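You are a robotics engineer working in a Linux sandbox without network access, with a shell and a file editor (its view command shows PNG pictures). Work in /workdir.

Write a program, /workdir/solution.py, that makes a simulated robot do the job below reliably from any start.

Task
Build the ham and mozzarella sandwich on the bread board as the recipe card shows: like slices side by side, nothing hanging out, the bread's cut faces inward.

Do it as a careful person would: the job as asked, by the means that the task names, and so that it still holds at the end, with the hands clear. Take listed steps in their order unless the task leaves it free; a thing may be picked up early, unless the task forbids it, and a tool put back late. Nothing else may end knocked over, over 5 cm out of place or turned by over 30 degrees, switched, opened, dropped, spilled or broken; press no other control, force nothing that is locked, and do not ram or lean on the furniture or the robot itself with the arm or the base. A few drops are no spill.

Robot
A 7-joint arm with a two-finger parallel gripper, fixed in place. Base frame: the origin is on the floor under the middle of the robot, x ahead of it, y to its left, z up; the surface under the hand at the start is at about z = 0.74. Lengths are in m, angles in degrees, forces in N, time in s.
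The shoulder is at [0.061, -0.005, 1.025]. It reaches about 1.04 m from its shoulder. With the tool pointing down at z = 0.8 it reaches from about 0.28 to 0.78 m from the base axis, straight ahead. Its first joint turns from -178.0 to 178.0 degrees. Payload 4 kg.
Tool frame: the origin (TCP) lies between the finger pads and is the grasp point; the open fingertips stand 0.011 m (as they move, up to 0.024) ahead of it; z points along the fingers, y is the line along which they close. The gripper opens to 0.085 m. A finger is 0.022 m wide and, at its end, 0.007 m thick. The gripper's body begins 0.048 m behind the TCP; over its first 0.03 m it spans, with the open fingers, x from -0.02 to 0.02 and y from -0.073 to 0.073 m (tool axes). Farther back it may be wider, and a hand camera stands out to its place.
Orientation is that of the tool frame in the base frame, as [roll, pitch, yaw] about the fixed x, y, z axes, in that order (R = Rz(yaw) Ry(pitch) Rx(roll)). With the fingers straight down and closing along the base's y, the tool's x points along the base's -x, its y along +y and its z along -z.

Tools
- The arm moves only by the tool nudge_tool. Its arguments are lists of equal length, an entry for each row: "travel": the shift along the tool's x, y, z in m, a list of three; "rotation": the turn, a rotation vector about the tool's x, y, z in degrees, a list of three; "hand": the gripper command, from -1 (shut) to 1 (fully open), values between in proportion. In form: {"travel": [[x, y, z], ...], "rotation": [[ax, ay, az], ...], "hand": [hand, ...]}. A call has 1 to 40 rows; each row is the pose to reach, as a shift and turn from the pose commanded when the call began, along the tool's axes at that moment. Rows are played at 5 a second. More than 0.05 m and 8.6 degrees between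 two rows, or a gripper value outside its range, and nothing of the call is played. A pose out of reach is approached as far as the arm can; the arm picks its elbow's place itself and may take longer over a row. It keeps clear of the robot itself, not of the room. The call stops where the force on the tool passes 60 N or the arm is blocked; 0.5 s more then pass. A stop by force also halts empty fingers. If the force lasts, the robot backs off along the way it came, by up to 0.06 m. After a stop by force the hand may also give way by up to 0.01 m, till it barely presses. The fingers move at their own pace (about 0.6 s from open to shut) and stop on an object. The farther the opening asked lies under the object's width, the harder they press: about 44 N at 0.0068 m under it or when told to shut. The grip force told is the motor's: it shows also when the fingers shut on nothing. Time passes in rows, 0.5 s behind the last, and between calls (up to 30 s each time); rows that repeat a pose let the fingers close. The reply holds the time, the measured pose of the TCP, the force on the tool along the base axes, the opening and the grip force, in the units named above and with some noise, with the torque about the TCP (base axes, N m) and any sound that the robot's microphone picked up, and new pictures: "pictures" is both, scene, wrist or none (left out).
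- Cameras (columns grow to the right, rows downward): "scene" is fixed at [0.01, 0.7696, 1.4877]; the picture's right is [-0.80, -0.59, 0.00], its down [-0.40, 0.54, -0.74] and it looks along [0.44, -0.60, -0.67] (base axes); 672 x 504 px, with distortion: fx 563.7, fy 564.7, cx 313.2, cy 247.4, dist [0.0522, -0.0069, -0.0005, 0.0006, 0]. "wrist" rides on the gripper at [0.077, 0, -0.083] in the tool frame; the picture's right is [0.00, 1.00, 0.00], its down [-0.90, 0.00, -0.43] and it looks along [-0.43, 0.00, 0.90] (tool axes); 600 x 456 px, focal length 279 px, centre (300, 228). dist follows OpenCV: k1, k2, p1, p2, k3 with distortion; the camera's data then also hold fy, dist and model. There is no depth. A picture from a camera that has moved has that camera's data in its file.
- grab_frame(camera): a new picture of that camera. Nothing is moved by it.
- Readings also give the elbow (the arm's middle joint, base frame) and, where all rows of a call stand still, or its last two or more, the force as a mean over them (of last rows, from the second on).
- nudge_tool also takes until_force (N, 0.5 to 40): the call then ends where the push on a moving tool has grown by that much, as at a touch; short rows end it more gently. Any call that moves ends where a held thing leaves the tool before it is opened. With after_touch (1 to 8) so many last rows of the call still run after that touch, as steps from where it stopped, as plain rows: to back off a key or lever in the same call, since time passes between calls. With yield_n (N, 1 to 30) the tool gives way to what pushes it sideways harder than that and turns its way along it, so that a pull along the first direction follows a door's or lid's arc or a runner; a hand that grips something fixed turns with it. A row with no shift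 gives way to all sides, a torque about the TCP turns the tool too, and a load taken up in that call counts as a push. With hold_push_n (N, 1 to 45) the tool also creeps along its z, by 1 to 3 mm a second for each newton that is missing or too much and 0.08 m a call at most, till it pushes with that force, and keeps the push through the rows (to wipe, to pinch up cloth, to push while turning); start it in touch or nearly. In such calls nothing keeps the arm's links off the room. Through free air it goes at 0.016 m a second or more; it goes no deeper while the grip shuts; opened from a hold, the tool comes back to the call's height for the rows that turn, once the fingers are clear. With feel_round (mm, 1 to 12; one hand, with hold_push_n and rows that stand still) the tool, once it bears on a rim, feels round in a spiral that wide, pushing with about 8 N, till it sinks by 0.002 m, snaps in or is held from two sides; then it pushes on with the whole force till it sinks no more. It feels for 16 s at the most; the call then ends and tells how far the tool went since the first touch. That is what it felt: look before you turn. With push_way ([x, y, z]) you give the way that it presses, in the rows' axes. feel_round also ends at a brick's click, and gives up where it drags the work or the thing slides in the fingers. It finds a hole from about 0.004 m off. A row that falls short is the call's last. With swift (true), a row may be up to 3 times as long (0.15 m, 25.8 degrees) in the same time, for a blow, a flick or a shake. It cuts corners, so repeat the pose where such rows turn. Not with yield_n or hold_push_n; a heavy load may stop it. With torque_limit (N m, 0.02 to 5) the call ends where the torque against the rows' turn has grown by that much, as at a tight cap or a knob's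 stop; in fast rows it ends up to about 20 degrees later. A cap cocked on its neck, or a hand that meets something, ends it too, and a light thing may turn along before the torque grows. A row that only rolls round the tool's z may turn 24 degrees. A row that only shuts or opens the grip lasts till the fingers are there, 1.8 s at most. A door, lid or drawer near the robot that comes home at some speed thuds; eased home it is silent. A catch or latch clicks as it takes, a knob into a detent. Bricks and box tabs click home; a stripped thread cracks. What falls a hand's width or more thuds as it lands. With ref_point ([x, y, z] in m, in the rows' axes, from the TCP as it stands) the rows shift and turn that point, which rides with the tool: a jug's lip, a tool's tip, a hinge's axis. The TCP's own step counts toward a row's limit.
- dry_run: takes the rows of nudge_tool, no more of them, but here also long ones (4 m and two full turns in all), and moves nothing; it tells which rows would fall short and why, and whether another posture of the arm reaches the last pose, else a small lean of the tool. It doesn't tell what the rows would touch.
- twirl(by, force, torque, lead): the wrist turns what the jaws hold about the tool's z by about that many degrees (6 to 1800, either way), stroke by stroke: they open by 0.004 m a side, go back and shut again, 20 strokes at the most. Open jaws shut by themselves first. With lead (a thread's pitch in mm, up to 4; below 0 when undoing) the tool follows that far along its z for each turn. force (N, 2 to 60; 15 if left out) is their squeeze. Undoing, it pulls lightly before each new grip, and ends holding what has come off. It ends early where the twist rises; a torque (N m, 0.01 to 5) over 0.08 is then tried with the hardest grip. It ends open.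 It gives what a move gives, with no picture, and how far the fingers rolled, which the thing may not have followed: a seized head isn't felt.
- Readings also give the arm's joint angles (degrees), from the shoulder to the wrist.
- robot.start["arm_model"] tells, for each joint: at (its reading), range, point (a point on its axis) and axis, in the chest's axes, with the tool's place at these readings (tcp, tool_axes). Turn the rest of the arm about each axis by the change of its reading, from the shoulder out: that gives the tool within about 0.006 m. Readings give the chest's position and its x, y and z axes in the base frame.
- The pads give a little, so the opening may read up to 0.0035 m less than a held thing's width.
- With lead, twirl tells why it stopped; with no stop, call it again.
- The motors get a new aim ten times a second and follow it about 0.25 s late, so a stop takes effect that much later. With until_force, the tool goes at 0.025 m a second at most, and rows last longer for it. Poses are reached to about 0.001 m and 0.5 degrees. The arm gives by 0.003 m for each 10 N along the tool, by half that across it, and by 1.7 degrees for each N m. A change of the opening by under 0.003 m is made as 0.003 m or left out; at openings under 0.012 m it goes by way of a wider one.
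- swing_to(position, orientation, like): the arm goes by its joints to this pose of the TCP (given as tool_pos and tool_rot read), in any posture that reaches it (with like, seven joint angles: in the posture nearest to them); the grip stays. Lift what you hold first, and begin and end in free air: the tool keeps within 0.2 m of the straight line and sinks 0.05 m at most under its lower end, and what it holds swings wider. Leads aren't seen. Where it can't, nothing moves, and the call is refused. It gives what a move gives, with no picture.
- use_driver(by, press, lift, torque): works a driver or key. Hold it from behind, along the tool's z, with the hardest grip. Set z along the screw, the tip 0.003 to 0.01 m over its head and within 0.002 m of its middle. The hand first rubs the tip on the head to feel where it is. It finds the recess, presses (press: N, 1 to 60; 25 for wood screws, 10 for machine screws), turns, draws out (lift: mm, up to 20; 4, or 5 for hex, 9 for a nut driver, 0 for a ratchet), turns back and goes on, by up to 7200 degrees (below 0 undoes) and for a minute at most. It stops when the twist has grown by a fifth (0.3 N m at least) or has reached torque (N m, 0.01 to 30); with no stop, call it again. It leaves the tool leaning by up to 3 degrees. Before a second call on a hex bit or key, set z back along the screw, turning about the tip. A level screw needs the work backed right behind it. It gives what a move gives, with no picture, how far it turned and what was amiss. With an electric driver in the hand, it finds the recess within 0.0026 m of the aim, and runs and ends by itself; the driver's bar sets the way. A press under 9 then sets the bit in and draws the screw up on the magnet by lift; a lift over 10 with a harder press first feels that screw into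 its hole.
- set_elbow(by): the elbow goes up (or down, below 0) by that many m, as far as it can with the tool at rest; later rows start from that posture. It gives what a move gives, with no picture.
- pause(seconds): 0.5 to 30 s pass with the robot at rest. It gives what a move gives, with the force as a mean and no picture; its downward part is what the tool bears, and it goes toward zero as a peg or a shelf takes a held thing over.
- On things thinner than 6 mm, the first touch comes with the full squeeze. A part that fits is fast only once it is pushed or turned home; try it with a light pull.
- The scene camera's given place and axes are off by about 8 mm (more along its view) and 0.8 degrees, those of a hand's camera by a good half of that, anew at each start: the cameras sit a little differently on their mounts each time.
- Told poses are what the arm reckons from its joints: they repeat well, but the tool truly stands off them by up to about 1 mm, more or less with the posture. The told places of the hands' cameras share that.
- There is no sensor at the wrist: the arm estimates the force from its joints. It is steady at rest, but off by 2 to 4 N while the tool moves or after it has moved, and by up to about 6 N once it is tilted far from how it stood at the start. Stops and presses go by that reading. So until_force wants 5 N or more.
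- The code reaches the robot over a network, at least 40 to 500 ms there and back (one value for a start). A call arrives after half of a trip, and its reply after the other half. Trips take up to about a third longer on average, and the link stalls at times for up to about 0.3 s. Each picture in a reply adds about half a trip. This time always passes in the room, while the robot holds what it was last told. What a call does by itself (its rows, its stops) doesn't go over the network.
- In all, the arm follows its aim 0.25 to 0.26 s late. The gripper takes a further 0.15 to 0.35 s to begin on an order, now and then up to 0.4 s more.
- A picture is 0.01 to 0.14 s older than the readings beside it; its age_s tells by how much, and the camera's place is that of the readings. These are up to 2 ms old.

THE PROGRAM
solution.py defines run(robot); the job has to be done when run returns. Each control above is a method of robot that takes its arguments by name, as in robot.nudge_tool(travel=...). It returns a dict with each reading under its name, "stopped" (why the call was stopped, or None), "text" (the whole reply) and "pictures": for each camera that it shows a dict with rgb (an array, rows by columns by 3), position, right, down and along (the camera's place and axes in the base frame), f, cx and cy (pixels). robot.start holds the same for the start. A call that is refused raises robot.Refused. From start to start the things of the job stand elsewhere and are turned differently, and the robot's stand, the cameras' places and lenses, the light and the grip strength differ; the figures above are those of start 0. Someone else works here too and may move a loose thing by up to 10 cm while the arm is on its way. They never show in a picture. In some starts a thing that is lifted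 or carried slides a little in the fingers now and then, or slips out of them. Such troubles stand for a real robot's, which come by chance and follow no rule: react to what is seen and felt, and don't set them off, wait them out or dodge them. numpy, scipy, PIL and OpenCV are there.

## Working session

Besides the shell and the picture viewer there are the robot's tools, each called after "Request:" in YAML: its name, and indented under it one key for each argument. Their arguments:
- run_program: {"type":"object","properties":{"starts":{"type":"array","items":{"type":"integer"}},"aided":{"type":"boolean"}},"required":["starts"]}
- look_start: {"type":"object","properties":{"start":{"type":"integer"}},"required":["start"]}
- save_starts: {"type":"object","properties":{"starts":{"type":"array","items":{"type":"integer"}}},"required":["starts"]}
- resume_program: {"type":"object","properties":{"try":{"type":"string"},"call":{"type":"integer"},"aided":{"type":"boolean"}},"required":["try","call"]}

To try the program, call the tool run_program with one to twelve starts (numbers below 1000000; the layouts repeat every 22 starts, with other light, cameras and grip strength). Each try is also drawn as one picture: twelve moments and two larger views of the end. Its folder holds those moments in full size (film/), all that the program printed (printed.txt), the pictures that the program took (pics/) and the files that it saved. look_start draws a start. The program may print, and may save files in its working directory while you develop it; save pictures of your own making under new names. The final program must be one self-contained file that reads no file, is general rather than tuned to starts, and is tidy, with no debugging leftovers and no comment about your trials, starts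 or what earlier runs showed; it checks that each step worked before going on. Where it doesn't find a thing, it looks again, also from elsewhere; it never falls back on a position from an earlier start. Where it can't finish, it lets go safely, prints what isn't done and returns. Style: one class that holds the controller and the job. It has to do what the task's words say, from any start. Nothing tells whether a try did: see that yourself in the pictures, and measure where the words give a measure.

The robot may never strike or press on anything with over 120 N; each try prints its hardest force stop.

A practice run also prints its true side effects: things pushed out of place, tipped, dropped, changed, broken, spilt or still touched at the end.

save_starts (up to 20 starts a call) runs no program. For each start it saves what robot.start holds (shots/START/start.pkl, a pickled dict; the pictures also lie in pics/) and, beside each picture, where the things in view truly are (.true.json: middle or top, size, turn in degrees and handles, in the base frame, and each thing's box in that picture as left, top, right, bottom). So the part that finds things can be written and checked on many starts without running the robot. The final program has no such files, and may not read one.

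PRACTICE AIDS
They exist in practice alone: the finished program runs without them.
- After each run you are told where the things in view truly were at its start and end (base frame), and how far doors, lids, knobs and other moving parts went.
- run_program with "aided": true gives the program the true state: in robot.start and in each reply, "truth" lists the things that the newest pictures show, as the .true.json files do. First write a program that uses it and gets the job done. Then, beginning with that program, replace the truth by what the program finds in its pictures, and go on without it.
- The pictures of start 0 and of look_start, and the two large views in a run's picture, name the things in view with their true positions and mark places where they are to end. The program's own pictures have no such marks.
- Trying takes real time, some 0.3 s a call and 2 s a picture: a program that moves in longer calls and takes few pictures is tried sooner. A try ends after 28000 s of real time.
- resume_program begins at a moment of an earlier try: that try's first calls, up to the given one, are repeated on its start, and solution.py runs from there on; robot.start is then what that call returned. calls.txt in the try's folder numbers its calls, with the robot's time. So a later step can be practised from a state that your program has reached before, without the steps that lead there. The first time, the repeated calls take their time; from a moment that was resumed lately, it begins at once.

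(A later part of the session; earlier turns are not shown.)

```bash
cd /workdir; for d in $(ls -d runs/* | tail -2); do echo $d; grep -v '^\.\.\.' $d/printed.txt | grep -v 'hover\|held\|lift t' | cut -c1-170 | sed 's/p=\[[^]]*\] //'; done
```

```text
runs/013_start11
   floor 0.7562 i=2.2 F=3.8 xy=[0.2 0.3]
== roll bottom 0 [0.513 0.557 0.753]
   yaw 97 tilt 0 shift 0
   grip t=49.8 F=[0.5, -1.7, 2.7] w=0.0541 g=2.2
   set t=59.8 F=[1.6, -1.1, -1.6] w=0.0541 g=1.4
   ERR along 0.0 across 0.0 yaw -1 z 0.765  0 | roll [([0.651, 0.255, 0.765], -85.0)]
== courgette slice 0 [0.682 0.577 0.747]
   yaw 97 tilt 52 shift 0.03
   floor 0.7444 i=2.4 F=3.1 xy=[-0.3  0.5]
   grip t=79.3 F=[-1.2, 0.4, -0.1] w=0.0464 g=0.1
   NOT LIFTED {'name': 'courgette slice', 'centre': [0.681, 0.577, 0.747], 'size': [0.13, 0.048, 0.007], 'yaw': -85.0, 'tilt': 0, 'foot_top_z': [0.744, 0.751]}
   yaw 95 tilt 42 shift 0.03
   floor 0.7445 i=2.5 F=1.4 xy=[0.2 0.1]
   grip t=92.9 F=[0.4, -2.4, -1.2] w=0.0464 g=0.1
   NOT LIFTED {'name': 'courgette slice', 'centre': [0.681, 0.577, 0.747], 'size': [0.13, 0.048, 0.007], 'yaw': -85.0, 'tilt': 0, 'foot_top_z': [0.744, 0.751]}
   yaw 95 tilt 42 shift 0.03
   floor 0.7447 i=2.7 F=2.6 xy=[-0.2  0.3]
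   grip t=109.2 F=[-0.4, -0.1, -0.5] w=0.0464 g=0.1
   NOT LIFTED {'name': 'courgette slice', 'centre': [0.68, 0.576, 0.747], 'size': [0.13, 0.048, 0.007], 'yaw': -86.0, 'tilt': 0, 'foot_top_z': [0.744, 0.751]}
   set t=118.1 F=[0.3, -1.2, -0.8] w=0.0464 g=0.1
   ERR along 316.2 across -62.4 yaw -2 z 0.747  0 | roll [([0.651, 0.255, 0.765], -85.0)]
== tomato slice 0.029 [ 0.577 -0.005  0.748]
   yaw -23 tilt 0 shift 0
   floor 0.7441 i=2.1 F=2.8 xy=[-0.2  0.1]
   grip t=137.1 F=[-0.9, -0.1, 0.2] w=0.0451 g=1.9
   set t=146.9 F=[-0.8, 0.7, 1.0] w=0.0451 g=1.8
   ERR along -1.8 across 0.2 yaw -43 z 0.778  0 | roll [([0.651, 0.255, 0.765], -85.0)]
== tomato slice -0.029 [ 0.534 -0.105  0.748]
   yaw -23 tilt 0 shift 0
   floor 0.7441 i=2.1 F=3.9 xy=[0.  0.1]
   grip t=166.8 F=[0.0, 0.1, -0.2] w=0.0448 g=2.7
   set t=176.7 F=[1.4, -1.1, -0.7] w=0.0445 g=1.8
   ERR along -2.1 across 0.3 yaw 9 z 0.778  0 | roll [([0.651, 0.255, 0.765], -85.0)]
== mozzarella slice 0.029 [ 0.643 -0.033  0.749]
   yaw -23 tilt 0 shift 0
   floor 0.7442 i=2.2 F=4.8 xy=[-0.7 -0.2]
   grip t=194.7 F=[3.1, -1.7, 1.8] w=0.048 g=2.6
   set t=207.6 F=[0.4, -0.2, 1.4] w=0.0477 g=2.3
   ERR along -0.7 across 1.1 yaw 84 z 0.787   | roll [([0.651, 0.255, 0.765], -85.0)]
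== mozzarella slice -0.029 [ 0.601 -0.133  0.749]
   yaw -23 tilt 0 shift 0
   floor 0.7442 i=2.2 F=2.4 xy=[0.3 0.7]
   grip t=225.3 F=[0.9, -0.4, -0.1] w=0.048 g=2.8
   set t=238.4 F=[0.4, 1.0, 0.4] w=0.0477 g=2.1
   ERR along -0.3 across -0.9 yaw 84 z 0.787   | roll [([0.651, 0.255, 0.765], -85.0)]
== ham slice 0.033 [ 0.715 -0.064  0.745]
   yaw -23 tilt 0 shift 0
   floor 0.7457 i=3.2 F=5.8 xy=[0.5 0.4]
   grip t=257.0 F=[1.1, 0.9, 3.9] w=0.0029 g=37.7
   yaw2 -20.098519373734234
   ERR along -3.9 across -1.0 yaw 1 z 0.791 1.0  | roll [([0.651, 0.255, 0.765], -85.0)]
== ham slice -0.033 [ 0.672 -0.164  0.745]
   yaw -22 tilt 0 shift 0
   floor 0.7458 i=3.3 F=3.4 xy=[ 0.7 -0.6]
   grip t=296.4 F=[-0.8, 0.1, 3.4] w=0.0029 g=38.0
   yaw2 165.50632228110862
   ERR along 2.4 across -3.8 yaw 5 z 0.793 1.0  | roll [([0.651, 0.255, 0.765], -85.0)]
== rocket leaf 0.033 [ 0.779 -0.092  0.745]
   floor 0.7441 i=2.1 F=4.8 xy=[ 0.4 -0.1]
   pushed t=334.9 F=[-1.0, 0.5, 0.9] w=0.024 g=0.1
   yaw 68 tilt 0 shift 0
   floor 0.7443 i=2.3 F=1.5 xy=[0.  0.2]
   grip t=361.1 F=[-0.5, -0.8, 0.0] w=0.0195 g=0.2
   set t=371.2 F=[-0.5, 0.4, 1.1] w=0.0195 g=0.0
   ERR along 1.1 across -0.6 yaw 1 z 0.796 1.0  | roll [([0.651, 0.255, 0.765], -85.0)]
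== rocket leaf -0.033 [ 0.737 -0.191  0.745]
   yaw 67 tilt 0 shift 0
   floor 0.7443 i=2.3 F=1.9 xy=[-0.3  0.2]
   grip t=401.1 F=[-0.6, -1.7, 0.7] w=0.0189 g=0.1
   set t=413.7 F=[-0.6, -1.6, -1.0] w=0.0189 g=0.1
   ERR along -1.9 across 2.7 yaw 3 z 0.797 1.0  | roll [([0.651, 0.255, 0.765], -85.0)]
== roll top 0 [0.598 0.567 0.756]
   yaw 97 tilt 20 shift 0
   floor 0.7444 i=2.4 F=2.8 xy=[0.4 0. ]
   grip t=434.4 F=[-0.7, 0.5, -0.3] w=0.0531 g=1.8
   NOT LIFTED {'name': 'roll top', 'centre': [0.592, 0.554, 0.756], 'size': [0.144, 0.06, 0.025], 'yaw': -81.0, 'tilt': 0, 'foot_top_z': [0.744, 0.769]}
   yaw 99 tilt 16 shift 0
   floor 0.7446 i=2.6 F=3.7 xy=[-0.4  0.1]
   grip t=448.8 F=[0.0, -1.0, 1.5] w=0.0531 g=1.6
   NOT LIFTED {'name': 'roll top', 'centre': [0.588, 0.517, 0.756], 'size': [0.144, 0.06, 0.025], 'yaw': -76.0, 'tilt': 0, 'foot_top_z': [0.744, 0.769]}
   yaw 104 tilt 8 shift 0
   floor 0.7444 i=2.4 F=4.2 xy=[0.5 0.4]
   grip t=464.2 F=[0.5, -0.5, 1.1] w=0.0531 g=1.9
   set t=473.1 F=[0.9, -0.1, -0.4] w=0.0525 g=0.0
   ERR along 141.1 across 22.4 yaw 5 z 0.769  6 | roll [([0.651, 0.255, 0.765], -85.0)]
runs/013_start16
   floor 0.7561 i=2.1 F=3.7 xy=[ 0.5 -0.3]
== roll bottom 0 [0.534 0.455 0.753]
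   yaw 78 tilt 0 shift 0
   grip t=43.8 F=[1.0, -0.2, 1.0] w=0.0544 g=0.4
   NOT LIFTED {'name': 'roll bottom', 'centre': [0.522, 0.446, 0.753], 'size': [0.144, 0.06, 0.018], 'yaw': -102.0, 'tilt': 0, 'foot_top_z': [0.744, 0.762]}
   yaw 78 tilt 0 shift 0
   grip t=52.5 F=[1.3, -0.9, 1.3] w=0.054 g=1.1
   set t=59.6 F=[0.5, -1.1, 0.8] w=0.0544 g=1.2
   ERR along 0.0 across 0.0 yaw 0 z 0.765  0 | roll [([0.666, 0.143, 0.765], 170.0)]
== courgette slice 0 [0.7   0.419 0.747]
   yaw 78 tilt 12 shift 0
   floor 0.7441 i=2.1 F=2.1 xy=[1.  0.1]
   grip t=74.9 F=[0.4, -0.6, -1.5] w=0.0472 g=2.1
   set t=82.1 F=[0.9, -0.4, 0.2] w=0.0468 g=1.3
   ERR along 0.0 across 0.0 yaw 0 z 0.778  0 | roll [([0.666, 0.143, 0.765], 170.0)]
== tomato slice 0.029 [ 0.571 -0.112  0.748]
   yaw 2 tilt 0 shift 0
   floor 0.7440 i=2.0 F=5.8 xy=[0.6 0.1]
   grip t=96.3 F=[0.7, 1.1, 0.4] w=0.0556 g=0.0
   NOT LIFTED {'name': 'tomato slice', 'centre': [0.562, -0.11, 0.748], 'size': [0.05, 0.05, 0.008], 'yaw': -44.0, 'tilt': 0, 'foot_top_z': [0.744, 0.752]}
   yaw 2 tilt 0 shift 0
   floor 0.7441 i=2.1 F=4.1 xy=[ 0.7 -0.3]
   grip t=108.2 F=[1.6, -1.1, -1.5] w=0.0468 g=0.6
   set t=117.5 F=[0.3, -1.4, 1.8] w=0.0468 g=0.9
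   ERR along -0.6 across -0.1 yaw -45 z 0.785  0 | roll [([0.666, 0.143, 0.765], 170.0)]
== tomato slice -0.029 [ 0.575 -0.22   0.748]
   yaw 2 tilt 0 shift 0
   floor 0.7442 i=2.2 F=4.6 xy=[ 0.  -0.9]
   grip t=132.1 F=[0.9, -0.9, 0.6] w=0.0448 g=2.2
   set t=141.9 F=[1.7, 0.2, 2.4] w=0.0448 g=1.9
   ERR along -0.3 across -1.1 yaw 10 z 0.785  0 | roll [([0.666, 0.143, 0.765], 170.0)]
== mozzarella slice 0.029 [ 0.643 -0.109  0.749]
   yaw 2 tilt 0 shift 0
   floor 0.7440 i=2.0 F=5.8 xy=[-0.1  0. ]
   grip t=157.3 F=[0.9, -1.4, 2.0] w=0.0476 g=3.3
   set t=165.3 F=[1.4, -0.4, 2.1] w=0.0472 g=3.1
   ERR along -0.6 across -0.1 yaw 10 z 0.794   | roll [([0.666, 0.143, 0.765], 170.0)]
== mozzarella slice -0.029 [ 0.648 -0.217  0.749]
   yaw 2 tilt 0 shift 0
   floor 0.7439 i=1.9 F=4.1 xy=[0.3 0. ]
   grip t=181.2 F=[-0.3, -1.4, 1.2] w=0.048 g=2.4
   set t=189.7 F=[1.1, -0.3, 4.0] w=0.048 g=2.8
   ERR along 0.6 across 0.1 yaw 10 z 0.794   | roll [([0.666, 0.143, 0.765], 170.0)]
== ham slice 0.033 [ 0.721 -0.106  0.745]
   yaw 3 tilt 0 shift 0
   floor 0.7461 i=3.6 F=6.3 xy=[0.1 0.2]
   grip t=204.1 F=[1.4, -1.0, 5.2] w=0.0 g=16.9
   NOT LIFTED {'name': 'ham slice', 'centre': [0.721, -0.107, 0.745], 'corners': [[0.693, -0.076, 0.745], [0.694, -0.14, 0.745], [0.75, -0.139, 0.745], [0.748, -0.074, 0.
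   yaw 1 tilt 0 shift 0
   floor 0.7457 i=3.2 F=4.5 xy=[0.8 0.1]
   grip t=215.7 F=[0.2, -1.2, 4.7] w=0.0032 g=21.0
   yaw2 67.8667717608501
   ERR along -1.4 across -0.5 yaw -3 z 0.798 1.0  | roll [([0.666, 0.143, 0.765], 170.0)]
== ham slice -0.033 [ 0.725 -0.214  0.745]
   yaw 3 tilt 0 shift 0
   floor 0.7458 i=3.3 F=4.3 xy=[ 0.2 -0. ]
   grip t=244.6 F=[0.1, -0.2, 2.7] w=0.0 g=16.5
   NOT LIFTED {'name': 'ham slice', 'centre': [0.725, -0.216, 0.745], 'corners': [[0.696, -0.184, 0.745], [0.699, -0.248, 0.745], [0.754, -0.246, 0.745], [0.752, -0.182, 
   yaw 3 tilt 0 shift 0
   floor 0.7460 i=3.5 F=6.3 xy=[ 1.2 -0.6]
   grip t=257.2 F=[-1.2, -0.6, 5.5] w=0.0 g=17.2
   NOT LIFTED {'name': 'ham slice', 'centre': [0.726, -0.212, 0.745], 'corners': [[0.696, -0.181, 0.745], [0.7, -0.245, 0.745], [0.755, -0.242, 0.745], [0.752, -0.178, 0.
   yaw 4 tilt 0 shift 0
   floor 0.7462 i=3.7 F=5.9 xy=[0.5 0.2]
   grip t=271.2 F=[1.7, 0.8, 3.8] w=0.0 g=16.1
   NOT LIFTED {'name': 'ham slice', 'centre': [0.726, -0.211, 0.745], 'corners': [[0.696, -0.18, 0.745], [0.7, -0.244, 0.745], [0.755, -0.241, 0.745], [0.752, -0.177, 0.7
   yaw2 65.46134587671492
   ERR along 67.2 across 2.0 yaw 1 z 0.798 1.0  | roll [([0.666, 0.143, 0.765], 170.0)]
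== rocket leaf 0.033 [ 0.791 -0.103  0.745]
   floor 0.7439 i=1.9 F=4.7 xy=[ 0.3 -0.1]
   pushed t=301.1 F=[2.6, -0.4, 1.3] w=0.024 g=0.1
   yaw -86 tilt 0 shift 0
   floor 0.7441 i=2.1 F=4.1 xy=[ 0.2 -1. ]
   grip t=317.3 F=[0.6, -0.5, 2.0] w=0.0172 g=0.7
   set t=326.1 F=[-0.1, -0.8, 0.4] w=0.0172 g=0.0
   ERR along -0.4 across -0.4 yaw 2 z 0.804 1.0  | roll [([0.666, 0.143, 0.765], 170.0)]
== rocket leaf -0.033 [ 0.795 -0.211  0.745]
   floor 0.7440 i=2.0 F=2.2 xy=[ 0.5 -0.3]
   pushed t=343.0 F=[3.0, -0.4, 4.6] w=0.0244 g=0.0
   MOVED [ 0.72037527 -0.21404591  0.745     ] {'name': 'rocket leaf', 'centre': [0.715, -0.214, 0.747], 'corners': [[0.7, -0.19, 0.748], [0.711, -0.247, 0.748], [0.724, 
   yaw -85 tilt 0 shift 0
   floor 0.7461 i=4.1 F=4.8 xy=[0.6 0.1]
   grip t=368.2 F=[1.0, -1.2, 0.6] w=0.0192 g=0.1
   set t=377.1 F=[1.0, -0.1, 0.9] w=0.0192 g=0.1
   ERR along 0.2 across -3.8 yaw 4 z 0.802 1.0  | roll [([0.666, 0.143, 0.765], 170.0)]
== roll top 0 [0.617 0.437 0.756]
   yaw 78 tilt 0 shift 0
   floor 0.7441 i=2.1 F=3.9 xy=[0.1 0.1]
   grip t=394.0 F=[1.6, -0.6, 1.8] w=0.0508 g=2.9
   set t=401.8 F=[1.1, -0.5, 0.8] w=0.0508 g=3.4
   ERR along -1.0 across -0.2 yaw 0 z 0.814  2 | roll [([0.666, 0.143, 0.765], 170.0)]
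```

```bash
cd /workdir && ls && ls runs && cat exp/full.py
```

```text
crop.py
exp
mont.py
my
pics
runs
shots
show.sh
solution.py
start0
003_start0
004_start0
005_start0
006_start0
007_start0
008_start0
009_start0
010_start0
011_start0
012_start0
013_start11
013_start16
import json, math
import numpy as np, cv2
from scipy.spatial.transform import Rotation as Rot
SHOULDER=np.array([0.06,0,1.025])
KINDS={ # name: length,width,height,open,grip,tips,stiff
 'roll bottom':(0.144,0.060,0.018,0.072,0.053,0.0075),
 'courgette slice':(0.130,0.048,0.007,0.062,0.046,0.001),
 'tomato slice':(0.05,0.05,0.008,0.066,0.0458,0.001),
 'mozzarella slice':(0.051,0.051,0.0085,0.066,0.047,0.001),
 'ham slice':(0.065,0.055,0.002,0.024,0.0,0),
 'rocket leaf':(0.065,0.032,0.003,0.044,0.021,0),
 'roll top':(0.144,0.060,0.025,0.072,0.052,0.0015)}
def tip(w): return 0.0105+math.sqrt(0.0575**2-(0.037-(0.0854-w)/2)**2)-0.044
def down(yaw,tilt=0,roll=0): return Rot.from_euler('ZXYX'[:3],[yaw,180,tilt],degrees=True)*Rot.from_euler('x',roll,degrees=True)
def near(a,ref,per=180): return ref+(a-ref+per/2)%per-per/2
def az(p): return math.degrees(math.atan2(p[1],p[0]-0.06))
def unit(a): return np.array([math.cos(math.radians(a)),math.sin(math.radians(a))])
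def P(c,z,w,R):
    return np.array([c[0],c[1],z+0.011*abs(R.apply([1,0,0])[2])])-R.apply([0,0,tip(w)])
def span(p,R): return np.linalg.norm(p-R.apply([0,0,0.3095])-SHOULDER)
class J:
    def __init__(s,r):
        s.r=r; s.last=r.start; s.w=0.085; s.known={}; s.k=0; s.f=open('log.jsonl','w'); s.note(r.start,'start')
    def note(s,o,tag):
        s.truth=o.get('truth') or []
        if 'wrist' in o.get('pictures',{}):
            c=o['pictures']['wrist']; cv2.imwrite(f'w{s.k:03d}.png',c['rgb'][:,:,::-1])
            s.f.write(json.dumps(dict(k=s.k,tag=tag,truth=s.truth,cam={a:(b.tolist() if hasattr(b,'tolist') else b) for a,b in c.items() if a!='rgb'},tool=[s.last['tool_pos'],s.last['tool_rot'],s.last['gripper_width'],s.last['grasp_force']],t=s.last['time_s']))+'\n'); s.f.flush(); s.k+=1
    def pic(s,tag): s.note(s.r.grab_frame(camera='wrist'),tag)
    @property
    def p(s): return np.array(s.last['tool_pos'])
    @property
    def R(s): return Rot.from_euler('xyz',s.last['tool_rot'],degrees=True)
    def show(s,tag):
        o=s.last; print(f"{tag} t={o['time_s']} p={o['tool_pos']} F={o['force']} w={o['gripper_width']} g={o['grasp_force']}")
    def play(s,rows,**kw):
        Ri=s.R.inv(); p0=s.p
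        o=s.r.nudge_tool(travel=[Ri.apply(p-p0).tolist() for p,R,w in rows],rotation=[(Ri*R).as_rotvec(degrees=True).tolist() for p,R,w in rows],hand=[float(np.clip(2*w/0.085-1,-1,1)) for p,R,w in rows],**kw)
        s.last=o; s.w=rows[-1][2]
        if o['stopped']: print('   STOP',o['time_s'],o['stopped'],o['gripper_width'],o['grasp_force'])
        for l in o['text'].split('\n'):
            if 'reach' in l or 'sound' in l or 'heard' in l: print('   TEXT',o['time_s'],l)
        return o
    def go(s,p,R=None,w=None,step=0.04,hold=0,**kw):
        p0,R0=s.p,s.R; R=R0 if R is None else R; w=s.w if w is None else w; p=np.array(p,float)
        y0=R0.as_euler('ZXY',degrees=True)[0]
        x0=R0.apply([1,0,0]); x1=R.apply([1,0,0])
        a0=near(math.degrees(math.atan2(x0[1],x0[0])),az(p0),360); a1=near(math.degrees(math.atan2(x1[1],x1[0])),az(p),360)
        L0=Rot.from_euler('z',-a0,degrees=True)*R0; L1=Rot.from_euler('z',-a1,degrees=True)*R; rv=(L0.inv()*L1).as_rotvec()
        n=max(1,math.ceil(np.linalg.norm(p-p0)/step),math.ceil(math.hypot(a1-a0,np.degrees(np.linalg.norm(rv)))/8))
        rows=[(p0+(p-p0)*k/n,Rot.from_euler('z',a0+(a1-a0)*k/n,degrees=True)*L0*Rot.from_rotvec(rv*k/n),w) for k in range(1,n+1)]+[(p,R,w)]*hold
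        return s.play(rows[:40],**kw)
    def exact(s,p,R=None,**kw):
        s.go(p,R,hold=1,**kw)
        for _ in range(2):
            if np.abs(s.p-p).max()>0.0007: s.go(p,R,hold=1)
    def hand(s,w,n=3): s.play([(s.p,s.R,w)]*n)
    def find(s,name,xy=None):
        c=[t for t in s.truth if t['name']==name]
        if not c: return None
        t=min(c,key=lambda t:np.hypot(t['centre'][0]-xy[0],t['centre'][1]-xy[1]) if xy is not None else 0)
        if 'own_corners' in t:
            q=np.array(t['own_corners']); e=max([q[1]-q[0],q[2]-q[1]],key=np.linalg.norm); yaw=math.degrees(math.atan2(e[1],e[0]))
        else: yaw=t.get('yaw',0)
        return np.array(t['centre']),yaw,t
    def stance(s,c,z,yaw,w):
        for t in range(0,58,2):
            R=down(yaw,t)
            if span(P(c,z,w,R),R)<0.722 and span(P(c,z+0.03,w,R),R)<0.727: return R
    def view(s,c,z,yaw,tag,w=0.085):
        for t in range(0,58,2):
            R=down(yaw,t); p=np.array([c[0],c[1],z])-R.apply([0.025,0,0.095])
            if span(p,R)<0.715: break
        else: return s.view(c,z,az(c),tag,w)
        s.go(p,R,w=w,hold=1); s.pic(tag)
    def floor(s,c,z,w,R,press):
        s.exact(P(c,z+0.012,w,R),R,step=0.02)
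        aim=P(c,z-0.002,w,R); s.go(aim,R,step=0.006,hold=1)
        i=s.p[2]-aim[2]; zf=z-0.002+i
        print(f'   floor {zf:.4f} i={i*1000:.1f} F={s.last["force"][2]} xy={np.round((s.p-aim)[:2]*1000,1)}')
        s.go(s.p+[0,0,i-press],hold=1)
        return zf
    def run(s):
        R=down(90); s.last=s.r.swing_to(position=[0.55,0.55,1.03][:1]+[0.25,1.04],orientation=R.as_euler('xyz',degrees=True).tolist(),like=[27,25,0,85,0,70,63])
        for p,yaw,t in [((0.55,0.25,1.04),90,0),((0.52,0.42,1.04),90,25),((0.55,-0.1,1.04),90,0)]:
            s.go(p,down(yaw,t),hold=1); s.pic('survey')
            for x in s.truth: s.known.setdefault(x['name'],{})[tuple(x['centre'])]=1
        fill=np.mean([c for n in ['tomato slice','mozzarella slice','ham slice','rocket leaf'] for c in s.known[n]],0)
        for yaw in (100,10,-80):
            R=down(yaw,0); p=np.array([fill[0],fill[1],0.93])-R.apply([0.0,0,0]); s.go(p,R,hold=1); s.pic('cal')
        todo={n:[np.array(c) for c in v] for n,v in s.known.items()}
        bd=todo['bread board'][0]; s.view(bd,0.84,90,'board'); bd,by,_=s.find('bread board'); by=near(by,az(bd)); u=unit(by)
        top=s.floor(bd,0.756,0.085,down(by),0); s.go(s.p+[0,0,0.07]); bd=bd[:2]
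        for name,offs in [('roll bottom',[0]),('courgette slice',[0]),('tomato slice',[.029,-.029]),('mozzarella slice',[.029,-.029]),('ham slice',[.033,-.033]),('rocket leaf',[.033,-.033]),('roll top',[0])]:
            L,W,H,w0,w1,tips=KINDS[name]; turn=90 if name[0]=='h' else 0
            for off in offs:
                c=todo[name].pop(0); yaw=(90 if name[:2] in('ro','co') else 0)
                print('==',name,off,c)
                for attempt in range(3):
                    s.view(c,0.75,yaw,'find '+name)
                    f=s.find(name,c)
                    if f is None: print('NOT SEEN'); return
                    if np.linalg.norm(f[0]-c)>0.004: print('   MOVED',c,f[2])
                    c,a,_=f
                    if name=='rocket leaf' and np.hypot(c[0]-0.06,c[1])>0.712:
                        yaw=near(a+90,az(c)); d=unit(yaw); g=c[:2]+d*0.023
                        for t in range(16,50,2):
                            R=down(yaw,t)
                            if span(P(g+d*0.011,0.78,0.024,R),R)<0.722: break
                        g=g+d*0.011*math.cos(math.radians(t))
                        s.go(P(g,0.775,0.024,R),R,w=0.024); s.floor(g,0.744,0.024,R,0.0002); s.pic('push0')
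                        dist=np.hypot(c[0]-0.06,c[1])-0.69+0.007
                        s.go(s.p-np.r_[d*dist,0],step=0.008); s.show('   pushed'); s.pic('push1'); s.go(s.p+np.r_[d*0.004,0.03]); c=c-np.r_[d*(dist-0.007),0]; yaw=90
                        continue
                    yaw=near(a+turn,az(c)+(10 if name=='rocket leaf' else 0)) if name[0] not in 'tm' else near(s.find('blue platter',c)[1]+90,az(c)) if s.find('blue platter',c) else 0
                    shift=0; g=c[:2]
                    if name=='ham slice':
                        sg=1 if attempt!=1 else -1
                        g=g+sg*0.025*down(yaw).apply([0,1,0])[:2]
                    R=s.stance(g,0.745,yaw,w1)
                    if name=='courgette slice':
                        for shift in (0,0.01,0.02,0.03):
                            g=c[:2]-unit(yaw)*shift; R=s.stance(g,0.745,yaw,w1)
                            if R is not None and abs(R.apply([1,0,0])[2])<0.3+shift*15: break
                    tilt=math.degrees(math.asin(R.apply([1,0,0])[2])); print('   yaw',round(yaw),'tilt',round(tilt),'shift',shift)
                    s.go(P(g,0.785 if name[:4]=='roll' else 0.77,w1,R),R,w=w0)
                    if name=='roll bottom': s.exact(P(g,0.744+tips,w1,R),R,step=0.015)
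                    elif name=='ham slice': s.floor(g,0.7445,w0,R,0.0025)
                    else:
                        zf=s.floor(g,0.744,w0,R,0.0003 if name=='rocket leaf' else -(tips+(tip(w1)-tip(w0))*math.cos(math.radians(tilt))))
                    if name=='rocket leaf':
                        s.play([(s.p+[0,0,tip(w)-tip(w0)],s.R,w) for w in (0.036,0.036,0.029,0.029,w1,w1,w1)])
                    else:
                        s.hand(w1,4)
                    s.show('   grip'); s.pic('grip '+name)
                    hang=0.056 if name=='ham slice' else 0.005
                    zc=max(top,0.765)+0.02+hang
                    s.go(P(g-unit(az(g))*0.015,zc,w1,R),R,step=0.015); s.show('   lift'); s.pic('lift '+name)
                    f=s.find(name,c)
                    if f[0][2]>0.765: break
                    print('   NOT LIFTED',f[2]); c=f[0]
                q=bd+u*off; yaw2=by
                if name=='ham slice':
                    yaw2=near(by+90,az(q)); R=down(yaw2,tilt); v=-np.sign(off)*u
                    if sg*R.apply([0,1,0])[:2]@v<0: yaw2+=180; R=down(yaw2,tilt)
                    e=0.0205; a0=e-0.042
                    print('   yaw2',near(yaw2-az(q),0,360))
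                    s.exact(P(q+a0*v,top+0.061,0,R),R,step=0.03); s.pic('hover '+name); s.show('   hover')
                    s.play([(P(q+(a0+(e-a0)*k/10)*v,top+0.054-0.046*k/10,0,R),R,0) for k in range(11)]); s.pic('set '+name)
                    s.go(P(q+e*v,top+0.0045,0,R),R)
                    s.play([(P(q+(e+w/3)*v,top+0.0045,0,R),R,w) for w in (0.014,0.028) for _ in range(3)])
                else:
                    R=down(by,tilt); g=q-u*shift
                    s.exact(P(g,top+tips+0.02,w1,R),R,step=0.03); s.pic('hover '+name); s.show('   hover'); print('   held',s.find(name,q)[2])
                    s.go(P(g,top+tips+(0.002 if name=='rocket leaf' else 0.0008),w1,R),R,step=0.005,hold=1); s.show('   set')
                    s.hand(w0)
                s.go(s.p+[0,0,0.03 if name!='roll top' else 0.04],step=0.015)
                s.view(bd,top+H,by,'placed '+name)
                f=s.find(name,q); e=f[0][:2]-q; print('   ERR along %.1f across %.1f'%(e@u*1000,e@unit(by+90)*1000),'yaw %.0f'%near(f[1]-by,0),'z',f[0][2],f[2].get('lies_open',''),f[2].get('tilt',''),'| roll',[(t['centre'],t['yaw']) for t in s.truth if t['name']=='roll bottom'])
            top+=H
        s.go(s.p+[0,0,0.1]); s.pic('end')
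def run(robot):
    try: J(robot).run()
    finally: print('.'*1500)
```

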